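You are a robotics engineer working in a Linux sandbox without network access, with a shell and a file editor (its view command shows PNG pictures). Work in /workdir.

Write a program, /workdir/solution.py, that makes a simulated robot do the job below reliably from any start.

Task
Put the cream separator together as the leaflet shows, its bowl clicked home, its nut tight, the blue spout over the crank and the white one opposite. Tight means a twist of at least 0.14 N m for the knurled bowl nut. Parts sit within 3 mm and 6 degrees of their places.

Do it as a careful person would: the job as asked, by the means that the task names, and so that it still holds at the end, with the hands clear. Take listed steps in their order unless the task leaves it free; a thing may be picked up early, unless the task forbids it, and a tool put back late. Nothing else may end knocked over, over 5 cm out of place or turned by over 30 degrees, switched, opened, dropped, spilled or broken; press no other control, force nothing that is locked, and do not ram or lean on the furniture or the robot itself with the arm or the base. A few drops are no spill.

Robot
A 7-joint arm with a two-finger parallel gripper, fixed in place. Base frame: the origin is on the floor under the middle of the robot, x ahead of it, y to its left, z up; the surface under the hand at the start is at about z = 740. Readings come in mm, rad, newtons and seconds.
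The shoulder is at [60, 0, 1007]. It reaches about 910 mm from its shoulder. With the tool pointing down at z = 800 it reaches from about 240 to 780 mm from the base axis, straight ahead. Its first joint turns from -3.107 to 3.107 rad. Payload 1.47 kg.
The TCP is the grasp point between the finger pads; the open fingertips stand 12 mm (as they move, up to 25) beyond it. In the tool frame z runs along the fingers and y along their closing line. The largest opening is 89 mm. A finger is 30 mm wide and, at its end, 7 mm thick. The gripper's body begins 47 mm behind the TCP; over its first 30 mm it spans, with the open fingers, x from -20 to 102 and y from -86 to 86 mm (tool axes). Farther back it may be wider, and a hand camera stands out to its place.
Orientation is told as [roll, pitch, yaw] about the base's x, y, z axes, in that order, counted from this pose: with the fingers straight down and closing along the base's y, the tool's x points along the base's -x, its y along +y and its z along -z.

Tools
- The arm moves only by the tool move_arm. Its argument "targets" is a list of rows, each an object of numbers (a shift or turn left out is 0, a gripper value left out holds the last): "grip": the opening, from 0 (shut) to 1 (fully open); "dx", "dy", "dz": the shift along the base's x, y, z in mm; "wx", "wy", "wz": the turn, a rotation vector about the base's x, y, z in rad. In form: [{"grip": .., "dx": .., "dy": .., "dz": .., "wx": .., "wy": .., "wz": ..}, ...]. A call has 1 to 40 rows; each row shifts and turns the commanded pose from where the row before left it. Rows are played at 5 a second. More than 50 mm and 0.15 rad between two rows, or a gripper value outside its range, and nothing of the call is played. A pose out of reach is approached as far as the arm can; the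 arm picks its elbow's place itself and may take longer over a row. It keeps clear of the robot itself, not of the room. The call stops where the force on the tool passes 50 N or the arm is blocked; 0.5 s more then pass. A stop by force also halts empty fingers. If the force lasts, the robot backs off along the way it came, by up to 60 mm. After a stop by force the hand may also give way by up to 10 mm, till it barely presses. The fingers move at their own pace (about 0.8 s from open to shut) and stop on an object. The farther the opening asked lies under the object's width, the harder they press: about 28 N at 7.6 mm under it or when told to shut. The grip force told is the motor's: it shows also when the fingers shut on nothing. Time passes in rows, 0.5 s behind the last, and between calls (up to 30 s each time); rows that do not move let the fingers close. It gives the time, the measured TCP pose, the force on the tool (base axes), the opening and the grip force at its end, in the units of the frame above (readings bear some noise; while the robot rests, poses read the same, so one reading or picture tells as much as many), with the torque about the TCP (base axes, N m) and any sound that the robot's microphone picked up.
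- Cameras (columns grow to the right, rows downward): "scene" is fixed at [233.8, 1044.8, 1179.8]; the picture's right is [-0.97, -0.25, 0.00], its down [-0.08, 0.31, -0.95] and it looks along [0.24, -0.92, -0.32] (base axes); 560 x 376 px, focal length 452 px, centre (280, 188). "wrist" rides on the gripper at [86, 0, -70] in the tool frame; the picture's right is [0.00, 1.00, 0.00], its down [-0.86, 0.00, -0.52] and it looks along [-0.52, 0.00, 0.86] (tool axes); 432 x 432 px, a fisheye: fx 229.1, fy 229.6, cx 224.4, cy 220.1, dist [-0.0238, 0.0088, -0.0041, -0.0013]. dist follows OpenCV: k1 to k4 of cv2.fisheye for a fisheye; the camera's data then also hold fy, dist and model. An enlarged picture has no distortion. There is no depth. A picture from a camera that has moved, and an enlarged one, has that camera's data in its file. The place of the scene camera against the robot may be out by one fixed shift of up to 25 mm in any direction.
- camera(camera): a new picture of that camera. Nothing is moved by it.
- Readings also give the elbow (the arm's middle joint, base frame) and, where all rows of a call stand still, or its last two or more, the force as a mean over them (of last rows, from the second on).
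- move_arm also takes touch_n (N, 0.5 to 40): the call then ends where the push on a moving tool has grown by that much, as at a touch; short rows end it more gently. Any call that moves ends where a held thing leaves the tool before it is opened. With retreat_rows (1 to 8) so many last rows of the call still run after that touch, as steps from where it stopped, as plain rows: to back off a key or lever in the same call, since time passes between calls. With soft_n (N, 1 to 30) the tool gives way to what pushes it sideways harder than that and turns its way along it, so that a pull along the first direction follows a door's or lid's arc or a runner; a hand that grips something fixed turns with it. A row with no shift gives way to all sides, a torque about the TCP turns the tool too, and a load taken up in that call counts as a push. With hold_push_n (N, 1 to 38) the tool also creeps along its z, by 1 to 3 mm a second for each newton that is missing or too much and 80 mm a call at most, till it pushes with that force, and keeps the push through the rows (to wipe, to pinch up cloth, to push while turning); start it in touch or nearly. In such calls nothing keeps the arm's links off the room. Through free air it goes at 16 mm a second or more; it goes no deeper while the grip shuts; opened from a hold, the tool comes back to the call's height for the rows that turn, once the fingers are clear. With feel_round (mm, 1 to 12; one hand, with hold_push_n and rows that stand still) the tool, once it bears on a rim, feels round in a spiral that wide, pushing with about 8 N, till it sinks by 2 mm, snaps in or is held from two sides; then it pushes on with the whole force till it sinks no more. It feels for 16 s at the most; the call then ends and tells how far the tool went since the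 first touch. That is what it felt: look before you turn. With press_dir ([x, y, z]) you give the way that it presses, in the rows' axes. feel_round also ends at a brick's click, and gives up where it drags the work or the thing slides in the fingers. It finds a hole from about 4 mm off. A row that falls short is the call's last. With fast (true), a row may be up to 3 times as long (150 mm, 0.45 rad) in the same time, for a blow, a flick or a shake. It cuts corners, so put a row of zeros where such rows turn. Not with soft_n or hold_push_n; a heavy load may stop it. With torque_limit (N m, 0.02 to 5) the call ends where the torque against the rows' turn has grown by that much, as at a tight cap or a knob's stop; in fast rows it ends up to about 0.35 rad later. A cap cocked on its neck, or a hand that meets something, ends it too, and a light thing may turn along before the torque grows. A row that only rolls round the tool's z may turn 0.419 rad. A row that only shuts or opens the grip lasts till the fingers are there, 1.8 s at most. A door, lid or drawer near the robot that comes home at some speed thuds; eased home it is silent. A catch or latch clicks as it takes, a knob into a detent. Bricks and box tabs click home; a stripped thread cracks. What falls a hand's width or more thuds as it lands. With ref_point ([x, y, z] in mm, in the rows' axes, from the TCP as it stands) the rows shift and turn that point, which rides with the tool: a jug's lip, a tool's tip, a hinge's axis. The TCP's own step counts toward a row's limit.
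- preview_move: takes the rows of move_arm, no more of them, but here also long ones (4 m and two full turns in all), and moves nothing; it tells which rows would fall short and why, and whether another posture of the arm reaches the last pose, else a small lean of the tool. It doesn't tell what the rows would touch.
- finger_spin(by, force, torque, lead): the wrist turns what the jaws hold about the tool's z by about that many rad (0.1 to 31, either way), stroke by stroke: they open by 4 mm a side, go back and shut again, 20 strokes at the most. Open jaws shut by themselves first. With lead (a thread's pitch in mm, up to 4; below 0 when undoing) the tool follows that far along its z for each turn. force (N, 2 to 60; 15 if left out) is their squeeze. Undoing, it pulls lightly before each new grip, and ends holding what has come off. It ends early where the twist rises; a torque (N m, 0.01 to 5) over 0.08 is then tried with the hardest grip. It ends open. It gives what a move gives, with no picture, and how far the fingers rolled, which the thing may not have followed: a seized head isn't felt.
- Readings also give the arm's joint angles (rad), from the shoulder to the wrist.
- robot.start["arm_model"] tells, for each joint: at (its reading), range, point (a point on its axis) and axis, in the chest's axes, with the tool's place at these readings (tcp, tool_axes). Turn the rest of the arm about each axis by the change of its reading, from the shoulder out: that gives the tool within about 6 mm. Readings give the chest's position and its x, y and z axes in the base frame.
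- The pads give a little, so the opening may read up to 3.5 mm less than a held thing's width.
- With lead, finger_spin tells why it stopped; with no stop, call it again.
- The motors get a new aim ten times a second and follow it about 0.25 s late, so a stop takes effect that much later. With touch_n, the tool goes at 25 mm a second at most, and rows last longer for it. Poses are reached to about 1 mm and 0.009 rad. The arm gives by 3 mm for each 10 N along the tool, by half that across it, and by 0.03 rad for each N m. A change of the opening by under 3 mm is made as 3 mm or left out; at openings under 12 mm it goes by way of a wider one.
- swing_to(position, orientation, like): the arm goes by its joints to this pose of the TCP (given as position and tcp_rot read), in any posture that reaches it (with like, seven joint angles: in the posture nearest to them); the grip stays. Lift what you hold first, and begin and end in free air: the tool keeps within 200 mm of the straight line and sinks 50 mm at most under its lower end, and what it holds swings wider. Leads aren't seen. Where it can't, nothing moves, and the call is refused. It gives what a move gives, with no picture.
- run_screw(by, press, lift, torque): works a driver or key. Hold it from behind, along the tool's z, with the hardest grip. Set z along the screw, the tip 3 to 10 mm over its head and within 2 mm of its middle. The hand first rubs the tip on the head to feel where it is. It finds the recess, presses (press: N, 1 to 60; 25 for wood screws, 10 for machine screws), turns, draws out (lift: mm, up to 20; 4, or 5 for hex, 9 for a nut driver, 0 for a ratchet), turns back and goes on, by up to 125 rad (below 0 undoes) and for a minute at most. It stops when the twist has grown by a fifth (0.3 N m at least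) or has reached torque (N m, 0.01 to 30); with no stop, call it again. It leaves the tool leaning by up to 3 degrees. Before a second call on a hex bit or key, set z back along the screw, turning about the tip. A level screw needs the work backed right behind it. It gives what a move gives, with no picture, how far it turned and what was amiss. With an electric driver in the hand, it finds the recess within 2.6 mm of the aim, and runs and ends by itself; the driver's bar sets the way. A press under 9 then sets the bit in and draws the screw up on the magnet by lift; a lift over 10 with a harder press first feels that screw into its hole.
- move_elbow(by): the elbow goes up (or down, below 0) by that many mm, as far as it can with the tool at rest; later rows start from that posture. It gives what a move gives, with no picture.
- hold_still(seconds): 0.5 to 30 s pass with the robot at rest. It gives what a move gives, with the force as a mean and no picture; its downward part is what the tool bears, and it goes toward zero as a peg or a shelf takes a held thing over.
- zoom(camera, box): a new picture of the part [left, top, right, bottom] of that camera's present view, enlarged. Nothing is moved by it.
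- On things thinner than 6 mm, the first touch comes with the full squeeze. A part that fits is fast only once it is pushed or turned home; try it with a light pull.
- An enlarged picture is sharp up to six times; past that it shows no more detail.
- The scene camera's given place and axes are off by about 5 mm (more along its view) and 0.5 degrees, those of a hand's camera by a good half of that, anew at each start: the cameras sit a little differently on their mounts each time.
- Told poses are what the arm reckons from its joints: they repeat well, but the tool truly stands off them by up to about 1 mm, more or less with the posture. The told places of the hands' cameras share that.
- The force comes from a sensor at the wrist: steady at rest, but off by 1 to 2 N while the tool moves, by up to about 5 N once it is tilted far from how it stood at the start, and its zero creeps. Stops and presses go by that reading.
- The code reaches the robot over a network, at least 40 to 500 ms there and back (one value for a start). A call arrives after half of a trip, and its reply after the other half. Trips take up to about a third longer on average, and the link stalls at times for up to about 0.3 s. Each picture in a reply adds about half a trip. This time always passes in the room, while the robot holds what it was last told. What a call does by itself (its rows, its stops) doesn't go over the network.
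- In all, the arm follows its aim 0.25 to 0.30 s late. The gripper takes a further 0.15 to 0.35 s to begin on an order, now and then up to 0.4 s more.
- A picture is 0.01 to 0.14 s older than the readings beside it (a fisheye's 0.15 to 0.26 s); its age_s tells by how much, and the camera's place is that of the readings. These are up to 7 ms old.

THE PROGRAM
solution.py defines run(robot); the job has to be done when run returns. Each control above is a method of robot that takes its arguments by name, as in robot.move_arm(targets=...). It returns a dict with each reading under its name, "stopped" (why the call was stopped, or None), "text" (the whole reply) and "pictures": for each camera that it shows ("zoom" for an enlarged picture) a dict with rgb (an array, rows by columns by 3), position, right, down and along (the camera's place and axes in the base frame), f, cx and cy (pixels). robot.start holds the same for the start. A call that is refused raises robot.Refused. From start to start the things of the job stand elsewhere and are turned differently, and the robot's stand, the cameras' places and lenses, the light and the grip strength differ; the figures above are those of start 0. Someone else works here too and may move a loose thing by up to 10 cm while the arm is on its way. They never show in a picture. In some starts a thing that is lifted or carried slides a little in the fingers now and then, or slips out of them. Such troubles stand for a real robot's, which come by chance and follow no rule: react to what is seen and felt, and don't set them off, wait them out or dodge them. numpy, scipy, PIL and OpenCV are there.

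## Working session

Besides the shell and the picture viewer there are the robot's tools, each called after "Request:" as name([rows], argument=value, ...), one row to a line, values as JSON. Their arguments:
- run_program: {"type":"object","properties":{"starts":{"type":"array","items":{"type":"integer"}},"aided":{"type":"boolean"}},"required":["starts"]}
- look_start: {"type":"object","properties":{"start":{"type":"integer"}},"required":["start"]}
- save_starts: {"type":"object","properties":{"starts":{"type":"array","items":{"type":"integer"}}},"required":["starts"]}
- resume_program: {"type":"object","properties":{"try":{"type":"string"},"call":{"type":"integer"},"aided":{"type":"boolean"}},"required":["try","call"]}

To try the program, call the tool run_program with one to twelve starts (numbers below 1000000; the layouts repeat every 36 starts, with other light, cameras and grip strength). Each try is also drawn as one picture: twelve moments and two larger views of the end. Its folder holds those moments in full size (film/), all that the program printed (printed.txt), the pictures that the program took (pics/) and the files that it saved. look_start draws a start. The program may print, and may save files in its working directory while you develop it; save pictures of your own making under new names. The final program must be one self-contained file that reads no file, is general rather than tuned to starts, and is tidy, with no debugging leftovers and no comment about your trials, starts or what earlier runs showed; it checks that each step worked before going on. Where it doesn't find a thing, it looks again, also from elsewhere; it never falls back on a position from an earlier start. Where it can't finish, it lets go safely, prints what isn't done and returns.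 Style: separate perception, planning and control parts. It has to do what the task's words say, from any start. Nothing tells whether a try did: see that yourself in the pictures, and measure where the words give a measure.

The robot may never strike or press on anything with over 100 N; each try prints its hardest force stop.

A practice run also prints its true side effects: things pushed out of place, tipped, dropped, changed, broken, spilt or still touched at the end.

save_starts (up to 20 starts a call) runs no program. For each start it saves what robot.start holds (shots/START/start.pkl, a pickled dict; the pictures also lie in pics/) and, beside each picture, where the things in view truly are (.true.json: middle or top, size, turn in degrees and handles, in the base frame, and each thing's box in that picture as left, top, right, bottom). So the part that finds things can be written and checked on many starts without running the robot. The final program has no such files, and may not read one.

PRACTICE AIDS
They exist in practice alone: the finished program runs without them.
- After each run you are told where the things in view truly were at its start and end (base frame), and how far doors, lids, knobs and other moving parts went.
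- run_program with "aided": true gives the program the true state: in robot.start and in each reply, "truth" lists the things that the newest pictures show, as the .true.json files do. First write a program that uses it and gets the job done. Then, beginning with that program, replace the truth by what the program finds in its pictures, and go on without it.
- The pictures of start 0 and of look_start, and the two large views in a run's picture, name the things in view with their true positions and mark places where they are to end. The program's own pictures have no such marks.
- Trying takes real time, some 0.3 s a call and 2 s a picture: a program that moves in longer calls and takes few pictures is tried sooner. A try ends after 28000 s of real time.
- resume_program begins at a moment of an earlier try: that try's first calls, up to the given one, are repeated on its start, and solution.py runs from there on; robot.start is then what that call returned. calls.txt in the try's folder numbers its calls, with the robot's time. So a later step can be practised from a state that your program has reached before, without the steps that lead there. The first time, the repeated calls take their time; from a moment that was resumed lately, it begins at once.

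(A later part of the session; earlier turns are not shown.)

```bash
cd /workdir; cat dev/wrap.py dev/build.py dev/full.py dev/dropfn.py; ls dev
```

```text
# ---------------------------------------------------------------- dev wrapper
import pickle, base64, zlib, traceback
np.set_printoptions(precision=2, suppress=True, linewidth=200)
LOG = []
TRACE = []
_print = print
def print(*a):
    TRACE.append(' '.join(str(v) for v in a))
TAG = ['']
FAULT = dict(job=None, left=None, plan=lambda kind: None)
_shut_on = Handler.shut_on
def _shut(self, thing):
    _shut_on(self, thing); FAULT['left'] = FAULT['plan'](thing.kind) if apart(thing.pose.p, self.scene.machine.p) > 30 else None
Handler.shut_on = _shut
class Traced:
    def __init__(s, robot, n0=0):
        s._r = robot; s.start = robot.start; s.Refused = robot.Refused; s.n = n0
    def __getattr__(s, name):
        f = getattr(s._r, name)
        def call(**kw):
            s.n += 1
            fire = False
            if name == 'move_arm' and FAULT['job'] and FAULT['job'].hand and FAULT['job'].hand.held and FAULT['left'] is not None:
                rows = kw['targets']
                for k, row in enumerate(rows):
                    FAULT['left'] -= np.linalg.norm([row.get(c, 0) for c in ('dx', 'dy', 'dz')])
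                    if FAULT['left'] < 0:
                        g = (FAULT['job'].arm.gap + 9) / 88.8
                        kw = dict(targets=rows[:k] + [dict(r_, grip=g) for r_ in rows[k:k + 2]] + [dict(dz=0.0)] * 2); fire = True; FAULT['left'] = None
                        break
            r = f(**kw)
            if fire:
                s.n += 1; r = dict(f(targets=[dict(grip=0.0), dict(dz=0.0)]), stopped='the held thing left the tool')
                print('! INJECTED', FAULT['job'].hand.held.kind, r['position'])
            if name in ('zoom', 'camera'):
                return r
            if 'position' in r:
                o = {k: (np.round(v, 2).tolist() if not isinstance(v, bool) else v) for k, v in kw.items() if k not in ('targets', 'like', 'position', 'orientation')}
                if 'targets' in kw:
                    d = np.sum([[t.get(k, 0) for k in ('dx', 'dy', 'dz')] for t in kw['targets']], 0); o['d'] = np.round(d, 1).tolist()
                    if 'grip' in kw['targets'][0]: o['g'] = round(kw['targets'][0]['grip'] * 88.8, 1)
                extra = [l for l in r['text'].split('\n') if not any(l.startswith(k) for k in ('time', 'position', 'tcp_rot', 'ft_force', 'torque:', 'finger_gap', 'grasp_force', 'joint', 'elbow', 'chest'))]
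                print(' #%d' % s.n, name[:5], o, 't%.0f' % r['time'], r['position'], 'F', r['ft_force'], 'T', r['torque'], 'gap', r['finger_gap'], r['grasp_force'], ' | '.join(extra).replace("the force on the tool changed by as much as was asked; the commanded pose now lies on the row's line, as far along as the tool got", 'TOUCH')[:400])
            return r
        return call
_zoom = Eye.zoom
def _logged(self, middle, half):
    p = _zoom(self, middle, half)
    LOG.append(dict(n=self.robot.n, tag=TAG[0], jpg=cv2.imencode('.jpg', p.rgb, [cv2.IMWRITE_JPEG_QUALITY, 97, cv2.IMWRITE_JPEG_SAMPLING_FACTOR, cv2.IMWRITE_JPEG_SAMPLING_FACTOR_444])[1], f=p.f, centre=p.centre, told=(p.told.p, p.told.R), tool=(self.arm.pose.p, self.arm.pose.R), gap=p.gap))
    p.entry = LOG[-1]
    print(' #%d picture %d' % (self.robot.n, len(LOG) - 1))
    return p
Eye.zoom = _logged
def desc(p): return '%s tilt %.1f yaw %.1f' % (p.p, math.degrees(p.tilt), math.degrees(bearing(p.R[:, 0])))
def _note(pics, kind, pose, share, was):
    for p in pics:
        if hasattr(p, 'entry'): p.entry['items'] = [(('M' if kind in MARKED else 'S', kind), pose.p, pose.R, share, was.p, was.R)]
_locate, _lheld, _lmach, _lring, _rib, _survey, _plan_grasp, _calibrate = locate, locate_held, locate_on_machine, locate_tipped_ring, rib_bearing, survey, plan_grasp, calibrate
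def locate(thing, pictures):
    r = _locate(thing, pictures); _note(pictures, r.kind, r.pose, r.score, thing.pose)
    print('SEE', r.kind, desc(r.pose), 'moved', r.pose.p - thing.pose.p, 'share %.2f' % r.score); return r
def locate_tipped_ring(thing, pictures):
    r = _lring(thing, pictures); _note(pictures, r.kind, r.pose, r.score, thing.pose)
    print('TIPPED', desc(r.pose), 'moved', r.pose.p - thing.pose.p, 'share %.2f' % r.score); return r
def locate_held(held, picture):
    r = _lheld(held, picture); _note([picture], r.kind, picture.tool @ r.pose, r.score, picture.tool @ held.pose)
    d, w = r.pose.p - held.pose.p, turn_vector(r.pose.R @ held.pose.R.T) * 57.3
    print('! SLID' if (np.linalg.norm(d) > 2.5 or np.linalg.norm(w) > 3) else 'HELD', r.kind, 'd', d, 'w', w, 'share %.2f' % r.score, 'world', desc(picture.tool @ r.pose)); return r
def locate_on_machine(kind, seat, pictures):
    r = _lmach(kind, seat, pictures); _note(pictures, kind, r.pose, r.score, seat)
    print('ON' if is_home(r, seat) and is_clear(r) else '! OFF', kind, desc(seat.inverse() @ r.pose), 'share %.2f' % r.score); return r
def rib_bearing(ring, picture):
    r = _rib(ring, picture); print('RIB %.0f' % math.degrees(r)); return r
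def survey(pictures, ground, wanted, *a):
    r = _survey(pictures, ground, wanted, *a)
    print('SURVEY', dict(wanted), '->', '; '.join('%s %s t%.0f %.2f' % (t.kind, np.round(t.pose.p - [0, 0, 740]).astype(int), math.degrees(t.pose.tilt), t.score) for t in r)); return r
def plan_grasp(model, thing, *a):
    r = _plan_grasp(model, thing, *a); print('GRASP', thing.kind, r and 'heading %.2f (out %.2f) tip %.2f side %d' % (r.heading, model.outward(thing.pose.p), r.tip, r.side)); return r
def calibrate(rig, *a):
    r = _calibrate(rig, *a); print('CALIBRATED', r[0].p, '%.2f' % r[1], rig.seat.p, turn_vector(rig.seat.R) * 1000); return r
_recover = Job.recover
def _rec(self, kind, seat, lost):
    print('! LOST', kind, lost.place, [f.name for f in traceback.extract_tb(lost.__traceback__)][1:], 'call', self.arm.robot.n); return _recover(self, kind, seat, lost)
Job.recover = _rec
def full(job, stop=None):
    if job.scene is None:
        job.get_ready(); checkpoint(job, 'ready')
        if job.scene.missing(): print('! missing', dict(job.scene.missing()))
    for k, kind in list(enumerate(ORDER))[len(job.scene.mounted):stop]:
        TAG[0] = kind; print('=====', k, kind); job.mount(kind); checkpoint(job, str(k))
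    if stop is None: job.stand_clear()
    print('! done')
def freeze(o):
    if isinstance(o, Pose): return ('Pose', o.p, o.R)
    if isinstance(o, Thing): return ('Thing', [freeze(v) for v in o])
    if isinstance(o, (Block, Ground, Rig, Scene)): return ('Obj', type(o).__name__, {k: freeze(v) for k, v in o.__dict__.items() if k != 'places'})
    if o is STAND: return ('STAND',)
    if isinstance(o, list): return ('list', [freeze(v) for v in o])
    if isinstance(o, tuple): return ('tuple', [freeze(v) for v in o])
    return ('raw', o)
def thaw(t):
    if t[0] == 'Pose': return Pose(t[1], t[2])
    if t[0] == 'Thing': return Thing(*[thaw(v) for v in t[1]])
    if t[0] == 'Obj':
        o = object.__new__(globals()[t[1]]); o.__dict__.update({k: thaw(v) for k, v in t[2].items()})
        if t[1] == 'Scene': o.__dict__.setdefault('mistakes', [])
        if t[1] == 'Ground':
            o.__dict__.setdefault('inland', np.full((500, 290), 99, np.float32))
            x, y = np.meshgrid(*(o.CORNER[k] + o.STEP * np.arange(n) for k, n in enumerate((290, 500)))); o.places = np.dstack([x, y, np.full(x.shape, TABLE_Z)])
        return o
    if t[0] == 'STAND': return STAND
    if t[0] == 'list': return [thaw(v) for v in t[1]]
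    if t[0] == 'tuple': return tuple(thaw(v) for v in t[1])
    return t[1]
STATES = {}
def checkpoint(job, name):
    job.arm.read(job.arm.robot.hold_still(seconds=0.5))
    st = {k: freeze(v) for k, v in job.__dict__.items() if k not in ('arm', 'eye', 'model', 'hand')}
    STATES[name] = zlib.compress(pickle.dumps(dict(job=st, rig=freeze(job.eye.rig), aim=freeze(job.arm.aim), n=job.arm.robot.n, start0=START0)))
    print('== checkpoint', name, 'call', job.arm.robot.n)
def make_job(robot):
    global START0
    if RESUME is None:
        w = robot.start['pictures']['wrist']
        START0 = {'arm_model': robot.start['arm_model'], 'chest position': robot.start['chest position'], 'pictures': {'wrist': {**{k: w[k] for k in ('f', 'fy', 'cx', 'cy', 'dist')}, 'rgb': np.zeros((432, 432, 3), np.uint8)}}}
        return Job(Traced(robot))
    st = pickle.loads(zlib.decompress(base64.b64decode(RESUME))); START0 = st['start0']
    t = Traced(robot, st['n']); t.start = {**robot.start, **START0}
    job = Job(t)
    job.__dict__.update({k: thaw(v) for k, v in st['job'].items()}); job.eye.rig = thaw(st['rig']); job.arm.aim = thaw(st['aim'])
    job.hand = Handler(job.arm, job.eye, job.scene)
    return job
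def run(robot):
    job = FAULT['job'] = make_job(robot)
    try:
        experiment(job)
    except Exception:
        print(traceback.format_exc()); print('! FAILED', TAG[0], traceback.format_exc().strip().split('\n')[-1], 'call', job.arm.robot.n)
    open('trace.txt', 'w').write('\n'.join(TRACE) + '\n')
    _print('\n'.join(l[:200] for l in TRACE if l.startswith('!')))
    pickle.dump(dict(log=LOG, states=STATES, rig=freeze(job.eye.rig)), open('log.pkl', 'wb'))
"""build.py final | build.py dev exp.py [run checkpoint]"""
import sys,glob,pickle,base64,zlib
src=''.join(open(f).read() for f in sorted(glob.glob('/workdir/dev/src/*.py')))
if sys.argv[1]=='dev':
    res=None
    if len(sys.argv)>3:
        z=pickle.load(open(f'/workdir/runs/{sys.argv[3]}/log.pkl','rb'))['states'][sys.argv[4]]
        res=base64.b64encode(z).decode(); print('resume at call',pickle.loads(zlib.decompress(z))['n'])
    src+=open('/workdir/dev/wrap.py').read()+f'\nRESUME={res!r}\n'+open(sys.argv[2]).read()
compile(src,'solution.py','exec')
open('/workdir/solution.py','w').write(src)
def experiment(job): full(job)
def drop(job, kind, height, spot=None, thing=None):
    hand, scene = job.hand, job.scene
    thing = thing or hand.find(kind)
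    hand.pick_up(thing, grasps_round(GRIPS[kind], job.model.outward(thing.pose.p)))
    if spot is None: spot = plan_free_spot(job.model, scene.ground, SHAPES[kind].radius + 30, scene.obstacles(), scene.machine.p)
    target = upright_in_hand(job.model, hand.held, spot)
    hand.travel(target.shifted(UP * height) @ hand.held.pose.inverse())
    hand.held = None; job.arm.set_gap(job.arm.gap + 20)
    print('! dropped', kind, 'at', spot, 'from', height)
    return spot
def slip(job, kind, height, thing=None, side=(0, 0)):
    """pick up and let go while rising at 200 mm/s"""
    hand, scene, arm = job.hand, job.scene, job.arm
    thing = thing or hand.find(kind)
    thing, _ = hand.hover_over(thing, grasps_round(GRIPS[kind], job.model.outward(thing.pose.p)), lambda held: can_mount(job.model, held, scene.seat(kind)))
    hand.shut_on(hand.reach_round(thing))
    g = (arm.gap + 9) / 88.8; hand.held = None
    if height < 50:
        arm.shift(UP * height, step=5); arm.set_gap(g * 88.8); arm.shift(UP * 50)
    else:
        arm.shift(UP * 25, step=5)
        n = max(1, round((height - 25) / 40)); step = (height - 25) / n
        rows = [dict(dz=step)] * (n - 1) + [dict(dz=step, dx=side[0], dy=side[1], grip=g)] + [dict(dz=15, dx=side[0], dy=side[1])] * 2
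        arm.read(arm.robot.move_arm(targets=rows)); arm.aim = arm.pose
    print('! slipped', kind, thing.pose.p, 'from', height)
    return thing
base.py
build.py
cam0.npy
dropfn.py
exp1.py
exp2.py
exp3.py
exp4.py
exp5.py
exp6.py
full.py
geo.py
kin_tmp.py
lib.py
measure.py
mont.py
refit.py
replay.py
show.py
src
t_plan.py
t_survey.py
tr.sh
vis_tmp.py
wrap.py
```

```bash
cd /workdir; cat dev/lib.py dev/exp6.py dev/tr.sh dev/show.py; diff /tmp/src_bak_041/50_planning.py dev/src/50_planning.py | grep -A14 "upright_in_hand" | head -60
```

```text
import glob,pickle,json,time
for _f in sorted(glob.glob('/workdir/dev/src/[0-8]*.py')): exec(compile(open(_f).read(),_f,'exec'))
from PIL import Image
np.set_printoptions(precision=2,suppress=True,linewidth=200)
def tile(ims,out='/tmp/m.png',cols=4,sc=1):
    ims=[cv2.resize(i,None,fx=sc,fy=sc,interpolation=cv2.INTER_AREA) for i in ims] if sc!=1 else ims
    H=max(i.shape[0] for i in ims);W=max(i.shape[1] for i in ims)
    M=np.zeros((H*((len(ims)+cols-1)//cols),W*cols,3),np.uint8)
    for k,i in enumerate(ims): M[k//cols*H:k//cols*H+i.shape[0],k%cols*W:k%cols*W+i.shape[1]]=i
    Image.fromarray(M).save(out)
def draw(pic,items,text=''):
    im=pic.rgb.copy()
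    for k,(shape,pose) in enumerate(items):
        P,T=edge_model(shape,pose,pic,2.5)
        for (u,v) in pic.project(P[pic.shows(P)]): cv2.circle(im,(int(u*16),int(v*16)),12,[(0,255,0),(255,0,255),(0,255,255)][k%3],-1,cv2.LINE_AA,4)
    cv2.putText(im,text,(4,16),cv2.FONT_HERSHEY_SIMPLEX,0.5,(255,255,0),1,cv2.LINE_AA)
    return im
def loadlog(run,tag=None):
    log=pickle.load(open(f'/workdir/runs/{run}/log.pkl','rb')); rig=Rig()
    pics=[Picture(l['pic'],rig,Pose(l['p'],l['R']),l['gap']) for l in log]
    for p,l in zip(pics,log): p.place(); p.tag=l['tag']
    return rig,pics
def truth(s):
    T={}
    for f in glob.glob(f'/workdir/shots/{s%36}/pics/*.true.json'):
        for t in json.load(open(f))['things']: T[(t['name'],tuple(t['centre']))]=t
    nm={'bowl ring':'ring','disc carrier':'carrier','separator disc':'disc','bowl hood':'hood','skim milk spout':'white spout','cream spout':'blue spout','float chamber':'chamber','milk float':'float','milk tank':'tank'}
    out=[]
    for t in T.values():
        c=np.array(t['centre']); n=nm.get(t['name'],t['name'])
        if 'spout' in n: c=c+34.5*level(math.radians(t['yaw']))*(1 if n[0]=='w' else -1)
        out.append((n,c,t))
    return out

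def loadrun(run,prior=None):
    D=pickle.load(open(glob.glob(f'/workdir/runs/{run}*/log.pkl')[0],'rb')); rig=Rig(); pics=[]
    for l in D['log']:
        R=l['told'][1]
        d=dict(rgb=cv2.imdecode(l['jpg'],1),f=l['f'],cx=l['centre'][0]+.5,cy=l['centre'][1]+.5,position=l['told'][0],right=R[:,0],down=R[:,1],along=R[:,2])
        p=Picture(d,rig,Pose(*l['tool']),l['gap']); p.tag=l['tag']; p.n=l['n']; p.items=l.get('items',[]); pics.append(p)
    r=D['rig'][2]; rig.seat=Pose(*r['seat'][1:]); rig.woods=[v[1] for v in r['woods'][1]]; rig.offset=r['offset'][1]
    for p in pics: p.place()
    return rig,pics
import zlib
def loadstate(run,name):
    """scene, rig, model of a checkpoint"""
    src=open('/workdir/dev/wrap.py').read(); g=globals()
    exec(src[src.index('def freeze'):src.index('STATES = {}')],g)
    st=pickle.loads(zlib.decompress(pickle.load(open(glob.glob(f'/workdir/runs/{run}*/log.pkl')[0],'rb'))['states'][name]))
    return thaw(st['job']['scene']),thaw(st['rig']),ArmModel(st['start0'])
def experiment(job):
    if job.scene is None: job.get_ready()
    hand, scene, arm = job.hand, job.scene, job.arm
    rng = np.random.default_rng(int(scene.machine.p[0] * 1000))
    FAULT['plan'] = lambda kind: rng.uniform(40, 420)
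    for thing in sorted(scene.loose, key=lambda t: ORDER.index(t.kind)):
        TAG[0] = thing.kind; print('=====', thing.kind); k = len(LOG)
        try:
            if thing.kind == 'ring': job.pick_up_ring(thing)
            else: hand.pick_up(thing, grasps_round(GRIPS[thing.kind], job.model.outward(thing.pose.p)))
            FAULT['left'] = min(FAULT['left'], 330)
            hand.bring_over(mounted_pose(job.model, hand.held, scene.seat(thing.kind)), 1000)
            FAULT['left'] = 0; hand.shift(UP)
        except (Lost, Trouble) as e:
            if hand.held: hand.held = None; arm.set_gap(88)
            place = getattr(e, 'place', thing.pose.p)
            scene.loose = [t for t in scene.loose if apart(t.pose.p, thing.pose.p) > 30] + [thing]
            hand.travel(view_pose(job.model, views_of(job.model, place)[0], scene.top() + 75), 88)
            TAG[0] = 'after ' + thing.kind; job.eye.look_at(np.array([[*place[:2], TABLE_Z]]), 130)
    checkpoint(job, 'dropped')
#!/bin/bash
# tr.sh run section [width]: compact trace of a section (regex on the ===== line)
cat /workdir/runs/$1*/trace.txt | awk -v pat="$2" 'BEGIN{on=(pat=="start")} /^=====/{on=($0 ~ pat)} on' | sed -e "s/ mean force: \[[^]]*\]//" -e "s/ T \[[^]]*\]//" -e "s/'//g" -e 's/move_ //' -e 's/ tilt 0.0 yaw 0.0//' -e 's/stopped in row [0-9]*: //' | awk '/picture [0-9]+$/{printf "p%s ",$3; next}{print}' | cut -c1-${3:-200}
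"""show.py run first last [cols] [scale]: pictures of a run with their last fit drawn"""
exec(open('/workdir/dev/lib.py').read())
import sys
rig,pics=loadrun(sys.argv[1])
idx=[int(v) for v in sys.argv[2].split(',')] if ',' in sys.argv[2] else range(*[int(v) for v in sys.argv[2].split(':')])
ims=[]
for i in idx:
    if i>=len(pics): break
    p=pics[i]; it=[((MARKED if n[0]=='M' else SHAPES)[n[1]],Pose(a,b)) for n,a,b,*_ in p.items]
    ims.append(draw(p,it,'%d %s '%(i,p.tag)+' '.join('%s %.2f'%(t[0][1],t[3]) for t in p.items)))
tile(ims,'/tmp/m.png',int(sys.argv[3]) if len(sys.argv)>3 else 4,float(sys.argv[4]) if len(sys.argv)>4 else 1)
< def upright_in_hand(model, held, place):
<     """The pose of a held part that stands upright at a place, turned as suits the arm."""
<     R = tool_axes(model.outward(place)) @ held.pose.R
<     return Pose(place, turn_onto(R[:, 2], UP) @ R)
---
> HEADINGS = (0, 0.8, -0.8, 1.6, -1.6, 2.4, -2.4)
154c210,221
<     return seat if held.kind in MARKED else upright_in_hand(model, held, seat.p)
---
>     """The pose of a held part on its seat, turned as suits the arm unless it has a tube (which the camera has to see);
>     None where the arm cannot bring it there."""
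>     if held.kind in MARKED:
>         poses = [seat] if held.pose.R[0, 0] > 0.3 else []
>     else:
>         turns = [tool_axes(model.outward(seat.p) + heading) @ held.pose.R for heading in HEADINGS]
>         poses = [Pose(seat.p, turn_onto(R[:, 2], UP) @ R) for R in turns if R[2, 2] > 0.5]
>     for pose in poses:
>         tool = pose @ held.pose.inverse()
>         if model.reaches(tool, tool.shifted(UP * 130)):
>             return pose
>     return None
157,160c224,236
```

```bash
cd /workdir; cat dev/exp4.py dev/exp5.py; ls runs | tail -12; cut -c1-220 runs/044*/trace.txt | head -70
```

```text
def drop(job, kind, height, spot=None, thing=None):
    hand, scene = job.hand, job.scene
    thing = thing or hand.find(kind)
    hand.pick_up(thing, grasps_round(GRIPS[kind], job.model.outward(thing.pose.p)))
    if spot is None: spot = plan_free_spot(job.model, scene.ground, SHAPES[kind].radius + 30, scene.obstacles(), scene.machine.p)
    target = upright_in_hand(job.model, hand.held, spot)
    hand.travel(target.shifted(UP * height) @ hand.held.pose.inverse())
    hand.held = None; job.arm.set_gap(job.arm.gap + 20)
    print('! dropped', kind, 'at', spot, 'from', height)
    return spot

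def tips(arm): return arm.pose.p[2] - finger_reach(arm.gap)
def experiment(job):
    hand, scene, arm = job.hand, job.scene, job.arm
    if not any(t.pose.p[2] < 742 for t in scene.loose if t.kind == 'disc'):
        spot = drop(job, 'disc', 30)
        scene.loose.append(Thing('disc', Pose(spot))); checkpoint(job, 'dropped')
    thing = [t for t in scene.loose if t.kind == 'disc' and t.pose.p[2] < 742][0]
    grip = Grip(1.5, 54, 5)
    thing, _ = hand.hover_over(thing, grasps_round(grip, job.model.outward(thing.pose.p), [0]))
    for press, to in ((0, 52), (3, 52), (7, 52), (7, 48), (11, 50)):
        print('===== press', press, to)
        goal = hand.grasp.pose(thing)
        hand.move(hand.grasp.hover(thing, 5))
        hand.move(goal.shifted(-UP * 5), step=2, touch_n=2)
        if press: hand.shift(-UP * press, step=2)
        print('! press', press, 'tips %.1f' % tips(arm), 'F', arm.force, 'gap', arm.gap)
        arm.set_gap(to)
        print('!   shut', to, 'tips %.1f' % tips(arm), 'F', arm.force, 'gap', arm.gap, arm.reply['grasp_force'])
        arm.shift(UP * (press + 12), step=2)
        print('!   lifted', 'tips %.1f' % tips(arm), 'F', arm.force, 'gap', arm.gap, arm.reply['grasp_force'])
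        hand.picture_of(thing, 14)
        arm.shift(-UP * 9); arm.set_gap(59); hand.move(hand.grasp.hover(thing, 25))
        thing, _ = hand.see(thing)
def drop(job, kind, height, spot=None, thing=None):
    hand, scene = job.hand, job.scene
    thing = thing or hand.find(kind)
    hand.pick_up(thing, grasps_round(GRIPS[kind], job.model.outward(thing.pose.p)))
    if spot is None: spot = plan_free_spot(job.model, scene.ground, SHAPES[kind].radius + 30, scene.obstacles(), scene.machine.p)
    target = upright_in_hand(job.model, hand.held, spot)
    hand.travel(target.shifted(UP * height) @ hand.held.pose.inverse())
    hand.held = None; job.arm.set_gap(job.arm.gap + 20)
    print('! dropped', kind, 'at', spot, 'from', height)
    return spot
def slip(job, kind, height, thing=None, side=(0, 0)):
    """pick up and let go while rising at 200 mm/s"""
    hand, scene, arm = job.hand, job.scene, job.arm
    thing = thing or hand.find(kind)
    thing, _ = hand.hover_over(thing, grasps_round(GRIPS[kind], job.model.outward(thing.pose.p)), lambda held: can_mount(job.model, held, scene.seat(kind)))
    hand.shut_on(hand.reach_round(thing))
    g = (arm.gap + 9) / 88.8; hand.held = None
    if height < 50:
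        arm.shift(UP * height, step=5); arm.set_gap(g * 88.8); arm.shift(UP * 50)
    else:
        arm.shift(UP * 25, step=5)
        n = max(1, round((height - 25) / 40)); step = (height - 25) / n
        rows = [dict(dz=step)] * (n - 1) + [dict(dz=step, dx=side[0], dy=side[1], grip=g)] + [dict(dz=15, dx=side[0], dy=side[1])] * 2
        arm.read(arm.robot.move_arm(targets=rows)); arm.aim = arm.pose
    print('! slipped', kind, thing.pose.p, 'from', height)
    return thing
def experiment(job):
    hand, scene, arm = job.hand, job.scene, job.arm
    discs = sorted([t for t in scene.loose if t.kind == 'disc'], key=lambda t: apart(t.pose.p, scene.machine.p))
    for t, h in zip(discs, (250, 30, 200, 70, 150, 110, 230)):
        slip(job, 'disc', h, t); hand.picture_of(t, 60)
    t = slip(job, 'top disc', 180); hand.picture_of(t, 60)
    t = slip(job, 'plug', 120); hand.picture_of(t, 120)
    for view in views_of(job.model, discs[3].pose.p):
        hand.travel(view_pose(job.model, view, scene.top() + 75), Arm.OPENING); job.eye.look_ahead()
    checkpoint(job, 'dropped')
040_start6
041_start1
041_start5
041_start7
041_start8
041_start9
042_start7
043_start7
044_start7
045_start0
045_start2
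045_start3
GRASP disc heading 0.90 (out 0.65) tip 0.00 side 0
 #143 move_ {'d': [0.0, 0.0, 5.4]} t215 [530.9, 102.0, 1003.2] F [-0.1, -0.2, -0.2] T [0.03, -0.04, 0.01] gap 35.6 0.1 
 #144 swing {} t216 [501.2, 337.3, 999.8] F [-0.2, 0.3, -0.6] T [-0.02, -0.02, -0.01] gap 35.6 0.1 
 #145 move_ {'d': [0.0, 0.0, 0.0], 'g': 66.0} t218 [502.3, 336.0, 1001.3] F [-0.2, -0.1, -0.1] T [0.01, -0.04, -0.01] gap 66.3 0.1 mean force: [-0.07, -0.11, -0.02]
 #146 move_ {'d': [0.0, 0.0, -146.6]} t219 [502.5, 336.0, 854.2] F [0.0, -0.7, 0.2] T [0.09, 0.0, 0.0] gap 66.3 0.0 
 #147 picture 0
SEE disc [502.18 335.85 765.  ] tilt 0.0 yaw 0.0 moved [ 0.18 -0.15  0.  ] share 0.78
 #148 move_ {'d': [0.2, -0.2, -43.0]} t221 [502.6, 335.4, 811.6] F [0.0, 0.1, 0.4] T [-0.02, 0.0, 0.0] gap 66.3 0.1 
 #149 move_ {'touch_n': 4, 'd': [0.0, 0.0, -28.0]} t222 [502.4, 335.7, 783.0] F [0.1, 0.2, 0.0] T [-0.02, 0.02, 0.0] gap 66.3 0.0 
 #150 picture 1
SEE disc [502.05 336.12 765.  ] tilt 0.0 yaw 0.0 moved [-0.12  0.27  0.  ] share 0.83
 #151 move_ {'d': [0.0, 0.0, 0.0], 'g': 0.0} t225 [502.4, 335.7, 783.1] F [-0.1, -0.1, 0.2] T [0.03, 0.0, 0.0] gap 54.1 27.8 mean force: [-0.1, 0.05, 0.19]
 #152 move_ {'d': [0.0, 0.0, 25.0]} t227 [502.2, 335.5, 808.2] F [0.0, 0.3, -0.3] T [-0.04, 0.01, -0.01] gap 54.1 27.9 
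 #153 move_ {'d': [0.0, 0.0, 255.0]} t229 [502.2, 335.5, 1062.3] F [-0.1, 0.1, -0.5] T [-0.01, -0.02, 0.0] gap 63.4 0.1 heard: thud
! slipped disc [502.18 335.85 765.  ] from 250
 #154 picture 2
GRASP disc heading 0.99 (out 0.74) tip 0.00 side 0
 #155 swing {} t231 [502.4, 406.2, 1000.6] F [0.6, 0.2, 0.0] T [-0.04, 0.05, -0.02] gap 63.4 0.1 
 #156 move_ {'d': [0.0, 0.0, 0.0], 'g': 66.0} t232 [501.5, 406.3, 1001.1] F [0.0, 0.0, 0.1] T [-0.01, -0.02, -0.01] gap 66.0 0.1 mean force: [-0.15, -0.01, -0.01]
 #157 move_ {'d': [0.0, 0.0, -146.6]} t234 [502.0, 405.2, 853.8] F [-0.1, -0.2, -0.1] T [0.02, -0.01, 0.0] gap 66.0 0.2 
 #158 picture 3
SEE disc [502.01 405.96 765.  ] tilt 0.0 yaw 0.0 moved [ 0.01 -0.04  0.  ] share 0.85
 #159 move_ {'d': [0.0, -0.0, -43.0]} t236 [502.5, 406.1, 811.2] F [0.0, 0.0, 0.1] T [0.01, -0.01, 0.0] gap 66.0 0.0 
 #160 move_ {'touch_n': 4, 'd': [0.0, 0.0, -28.0]} t237 [502.2, 405.9, 782.9] F [-0.1, 0.0, 0.2] T [0.01, -0.01, 0.0] gap 66.0 0.0 
 #161 picture 4
SEE disc [502.08 406.15 765.  ] tilt 0.0 yaw 0.0 moved [0.08 0.19 0.  ] share 0.87
 #162 move_ {'d': [0.0, 0.0, 0.0], 'g': 0.0} t240 [502.1, 405.8, 782.9] F [0.0, 0.1, 0.3] T [-0.01, 0.01, 0.0] gap 54.8 27.4 mean force: [-0.08, 0.0, 0.28]
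 #163 move_ {'d': [0.0, 0.0, 30.0]} t242 [502.2, 406.1, 813.2] F [-0.4, 0.0, -0.2] T [-0.01, -0.05, -0.01] gap 54.8 28.3 
 #164 move_ {'d': [0.0, 0.0, 0.0], 'g': 63.8} t243 [502.0, 406.2, 812.5] F [0.0, 0.0, -0.2] T [-0.01, 0.0, -0.01] gap 63.7 0.0 mean force: [-0.02, -0.01, -0.07]
 #165 move_ {'d': [0.0, 0.0, 50.0]} t244 [502.1, 405.8, 862.8] F [-0.1, -0.1, -0.3] T [0.0, -0.02, -0.02] gap 63.7 0.1 
! slipped disc [502.01 405.96 765.  ] from 30
 #166 picture 5
GRASP disc heading 0.91 (out 0.66) tip 0.00 side 0
 #167 move_ {'d': [0.0, 0.0, 137.6]} t248 [502.0, 406.1, 999.6] F [0.1, 0.1, 0.1] T [-0.01, 0.01, -0.01] gap 63.7 0.1 
 #168 swing {} t249 [550.0, 379.1, 1001.5] F [0.0, 0.2, -0.2] T [-0.03, -0.01, -0.01] gap 63.7 0.1 
 #169 move_ {'d': [0.0, 0.0, 0.0], 'g': 66.0} t251 [549.9, 379.0, 1001.3] F [0.0, -0.2, -0.1] T [0.02, -0.01, -0.01] gap 66.7 0.0 mean force: [0.02, -0.02, -0.05]
 #170 move_ {'d': [35.3, 27.2, 0.0]} t252 [585.4, 406.0, 1000.9] F [-0.1, 0.2, 0.0] T [-0.04, -0.01, -0.01] gap 66.7 0.0 
 #171 move_ {'d': [0.0, 0.0, -146.6]} t253 [585.2, 406.0, 853.3] F [-0.1, -0.1, -0.6] T [0.01, 0.01, -0.01] gap 66.3 0.1 
 #172 picture 6
SEE disc [586.09 406.26 765.  ] tilt 0.0 yaw 0.0 moved [0.09 0.26 0.  ] share 0.86
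 #173 move_ {'d': [0.1, 0.3, -43.0]} t256 [585.6, 406.1, 810.7] F [-0.2, -0.1, 0.2] T [0.0, -0.04, 0.0] gap 66.3 0.1 
 #174 move_ {'touch_n': 4, 'd': [0.0, 0.0, -28.0]} t258 [586.1, 405.8, 781.9] F [-0.1, 0.0, 0.1] T [-0.01, -0.02, 0.0] gap 66.3 0.0 
 #175 picture 7
SEE disc [585.99 406.05 765.  ] tilt 0.0 yaw 0.0 moved [-0.1  -0.21  0.  ] share 0.82
 #176 move_ {'d': [0.0, 0.0, 0.0], 'g': 0.0} t260 [586.3, 405.9, 782.4] F [-0.1, -0.1, 0.3] T [0.03, -0.02, 0.0] gap 54.5 27.9 mean force: [-0.1, -0.06, 0.38]
 #177 move_ {'d': [0.0, 0.0, 25.0]} t262 [586.1, 405.6, 807.6] F [0.2, -0.1, -0.1] T [0.03, 0.03, -0.02] gap 54.5 27.5 
 #178 move_ {'d': [0.0, 0.0, 205.0]} t264 [586.0, 406.0, 1012.9] F [-0.1, 0.0, 0.2] T [0.01, -0.02, 0.0] gap 63.4 0.1 heard: thud
! slipped disc [586.09 406.26 765.  ] from 200
 #179 picture 8
GRASP disc heading 1.07 (out 0.82) tip 0.00 side 0
 #180 move_ {'d': [-35.3, -27.2, 0.0]} t266 [551.0, 378.9, 1012.5] F [0.2, 0.0, 0.2] T [-0.01, 0.02, -0.01] gap 63.4 0.1 
 #181 swing {} t267 [481.5, 455.4, 1000.5] F [0.0, 0.0, 0.0] T [0.01, -0.01, 0.01] gap 63.4 0.1 
 #182 move_ {'d': [0.0, 0.0, 0.0], 'g': 66.0} t268 [482.0, 454.2, 1000.2] F [0.0, -0.2, 0.2] T [0.02, -0.01, 0.0] gap 66.0 0.1 mean force: [-0.07, -0.07, 0.2]
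 #183 move_ {'d': [20.2, 21.7, 0.0]} t269 [502.0, 476.4, 999.9] F [0.0, -0.1, -0.3] T [0.02, 0.0, 0.0] gap 66.0 0.0 
 #184 move_ {'d': [0.0, 0.0, -146.6]} t271 [502.3, 476.0, 854.5] F [-0.2, -0.2, 0.1] T [0.03, -0.02, 0.0] gap 66.0 0.0 
 #185 picture 9
SEE disc [502.08 476.1  765.  ] tilt 0.0 yaw 0.0 moved [0.08 0.1  0.  ] share 0.93
 #186 move_ {'d': [0.1, 0.1, -43.0]} t273 [502.2, 476.1, 810.7] F [0.0, 0.1, 0.1] T [-0.02, 0.0, -0.01] gap 66.0 0.1 
 #187 move_ {'touch_n': 4, 'd': [0.0, 0.0, -28.0]} t275 [502.6, 475.9, 782.9] F [-0.1, -0.1, 0.4] T [0.02, -0.01, 0.0] gap 66.0 0.0 
 #188 picture 10
SEE disc [501.98 475.96 765.  ] tilt 0.0 yaw 0.0 moved [-0.1  -0.14  0.  ] share 0.85
 #189 move_ {'d': [0.0, 0.0, 0.0], 'g': 0.0} t278 [502.7, 476.0, 783.3] F [0.0, 0.0, 1.8] T [-0.02, 0.05, 0.0] gap 54.8 28.0 mean force: [0.07, -0.04, 0.46]
 #190 move_ {'d': [0.0, 0.0, 25.0]} t280 [502.2, 476.2, 808.2] F [0.3, -0.1, -0.1] T [0.02, 0.03, 0.0] gap 54.8 27.7 
 #191 move_ {'d': [0.0, 0.0, 75.0], 'g': 63.8} t281 [501.6, 475.7, 882.6] F [-0.2, -0.1, -0.1] T [0.03, -0.01, -0.01] gap 63.7 0.1 
! slipped disc [502.08 476.1  765.  ] from 70
 #192 picture 11
GRASP disc heading 0.99 (out 0.74) tip 0.00 side 0
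 #193 move_ {'d': [0.0, 0.0, 118.2]} t283 [501.8, 476.1, 999.2] F [0.1, -0.4, -0.8] T [0.05, 0.01, 0.0] gap 63.7 0.0 
 #194 move_ {'d': [-19.8, -21.4, 0.0]} t284 [482.5, 454.2, 999.8] F [0.2, -0.2, -0.1] T [0.03, 0.04, 0.0] gap 63.7 0.2 
 #195 swing {} t285 [519.5, 415.8, 1000.4] F [-0.1, 0.2, -0.5] T [-0.06, -0.03, -0.01] gap 63.7 0.0 
```

```bash
cd /workdir; grep -v picture runs/043*/trace.txt | sed -e "s/ mean force: \[[^]]*\]//" -e "s/ T \[[^]]*\]//" | awk '/=====/{on=1} on' | cut -c1-170 | grep -v "^SEE" | tail -42
```

```text
!   shut 52 tips 740.6 F [-2.3 -0.6  7.3] gap 53.5 15.5
 #181 move_ {'d': [0.0, 0.0, 15.0]} t271 [637.1, -100.5, 774.2] F [-0.1, -0.1, 0.3] gap 53.5 15.8 
!   lifted tips 752.1 F [-0.1 -0.1  0.3] gap 53.5 15.8
 #183 move_ {'d': [0.0, 0.0, -9.0]} t273 [637.6, -100.8, 764.4] F [0.2, 0.0, 0.2] gap 53.5 15.7 
 #184 move_ {'d': [0.0, 0.0, 0.0], 'g': 59.0} t274 [637.5, -100.8, 764.6] F [-0.2, -0.1, 0.2] gap 58.7 0.0
 #185 move_ {'d': [-0.1, 0.0, 36.0]} t275 [637.1, -100.7, 799.8] F [0.1, -0.2, -0.5] gap 58.7 0.1 
===== press 7 52
 #187 move_ {'d': [-0.8, 0.7, -21.4]} t276 [636.0, -100.4, 779.3] F [-0.4, -0.1, 0.0] gap 58.7 0.1 
 #188 move_ {'touch_n': 2, 'd': [0.0, -0.0, -20.5]} t279 [636.7, -100.0, 761.9] F [-0.2, 0.0, 0.8] gap 58.7 0.1 stopped in row 11: TOUCH
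 #189 move_ {'d': [0.0, 0.0, -7.0]} t281 [638.7, -99.7, 760.7] F [-1.1, 0.9, 9.8] gap 60.7 3.2 
! press 7 tips 740.0 F [-1.1  0.9  9.8] gap 60.7
 #190 move_ {'d': [0.0, 0.0, 0.0], 'g': 52.0} t282 [638.0, -100.2, 763.0] F [-4.7, 0.5, 13.4] gap 53.5 18.0
!   shut 52 tips 740.9 F [-4.7  0.5 13.4] gap 53.5 18.0
 #191 move_ {'d': [0.0, 0.0, 19.0]} t285 [636.7, -100.0, 773.3] F [0.0, 0.0, 0.0] gap 60.4 1.4 stopped in row 10: the held thing left the tool; the commanded pose is now 
!   lifted tips 752.6 F [0. 0. 0.] gap 60.4 1.4
 #193 move_ {'d': [0.0, 0.0, -9.0]} t286 [636.7, -99.8, 764.1] F [0.3, 0.1, 0.8] gap 51.5 0.3 
 #194 move_ {'d': [0.0, 0.0, 0.0], 'g': 59.0} t287 [636.7, -99.8, 764.1] F [0.1, 0.1, 0.2] gap 58.7 0.1
 #195 move_ {'d': [-0.2, -0.0, 34.8]} t288 [635.7, -100.1, 799.5] F [0.0, -0.1, 0.2] gap 58.7 0.0 
===== press 7 48
 #197 move_ {'d': [0.3, 0.5, -20.0]} t290 [636.3, -99.0, 778.9] F [-0.1, 0.0, 0.0] gap 58.7 0.1 
 #198 move_ {'touch_n': 2, 'd': [0.0, -0.0, -20.5]} t293 [636.8, -99.5, 761.6] F [0.1, -0.2, 0.5] gap 58.7 0.2 stopped in row 11: TOUCH
 #199 move_ {'d': [0.0, 0.0, -7.0]} t294 [637.3, -99.1, 761.2] F [-4.5, 1.7, 11.7] gap 60.1 3.3 
! press 7 tips 740.4 F [-4.5  1.7 11.7] gap 60.1
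 #200 move_ {'d': [0.0, 0.0, 0.0], 'g': 48.0} t296 [638.8, -98.6, 763.0] F [-2.3, 2.1, 12.2] gap 53.1 15.1
!   shut 48 tips 740.9 F [-2.3  2.1 12.2] gap 53.1 15.1
 #201 move_ {'d': [0.0, 0.0, 19.0]} t298 [636.0, -99.4, 774.1] F [-0.3, -0.1, -0.4] gap 52.8 15.3 
!   lifted tips 751.9 F [-0.3 -0.1 -0.4] gap 52.8 15.3
 #203 move_ {'d': [0.0, 0.0, -9.0]} t300 [636.5, -99.6, 764.6] F [-0.1, 0.1, 0.1] gap 52.8 15.2 
 #204 move_ {'d': [0.0, 0.0, 0.0], 'g': 59.0} t301 [636.5, -99.6, 764.6] F [0.1, -0.1, 0.2] gap 59.1 0.1
 #205 move_ {'d': [-0.0, 0.0, 34.5]} t302 [635.9, -99.3, 799.1] F [0.1, 0.1, 0.0] gap 59.1 0.1 
===== press 11 50
 #207 move_ {'d': [-0.2, 0.1, -20.0]} t303 [637.3, -99.5, 779.9] F [-0.7, 0.3, -0.1] gap 59.1 0.0 
 #208 move_ {'touch_n': 2, 'd': [0.0, -0.0, -20.5]} t306 [636.2, -99.4, 761.6] F [0.0, -0.1, 0.5] gap 59.1 0.0 stopped in row 11: TOUCH
 #209 move_ {'d': [0.0, 0.0, -11.0]} t308 [638.3, -98.7, 762.1] F [-6.4, 2.7, 18.5] gap 56.4 5.2 
! press 11 tips 740.6 F [-6.4  2.7 18.5] gap 56.4
 #210 move_ {'d': [0.0, 0.0, 0.0], 'g': 50.0} t310 [639.6, -98.5, 762.8] F [-2.7, 1.9, 17.6] gap 52.8 16.6
!   shut 50 tips 740.6 F [-2.7  1.9 17.6] gap 52.8 16.6
 #211 move_ {'d': [0.0, 0.0, 23.0]} t313 [635.6, -99.0, 773.9] F [0.0, -0.2, 0.1] gap 52.8 16.6 
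!   lifted tips 751.7 F [ 0.  -0.2  0.1] gap 52.8 16.6
 #213 move_ {'d': [0.0, 0.0, -9.0]} t314 [636.5, -99.5, 765.1] F [0.0, -0.1, 0.2] gap 52.8 16.2 
 #214 move_ {'d': [0.0, 0.0, 0.0], 'g': 59.0} t316 [636.2, -99.4, 764.9] F [-0.1, 0.1, 0.1] gap 59.1 0.1
 #215 move_ {'d': [-0.0, 0.0, 34.5]} t316 [637.0, -99.7, 799.4] F [0.0, 0.0, 0.3] gap 59.1 0.1 
```

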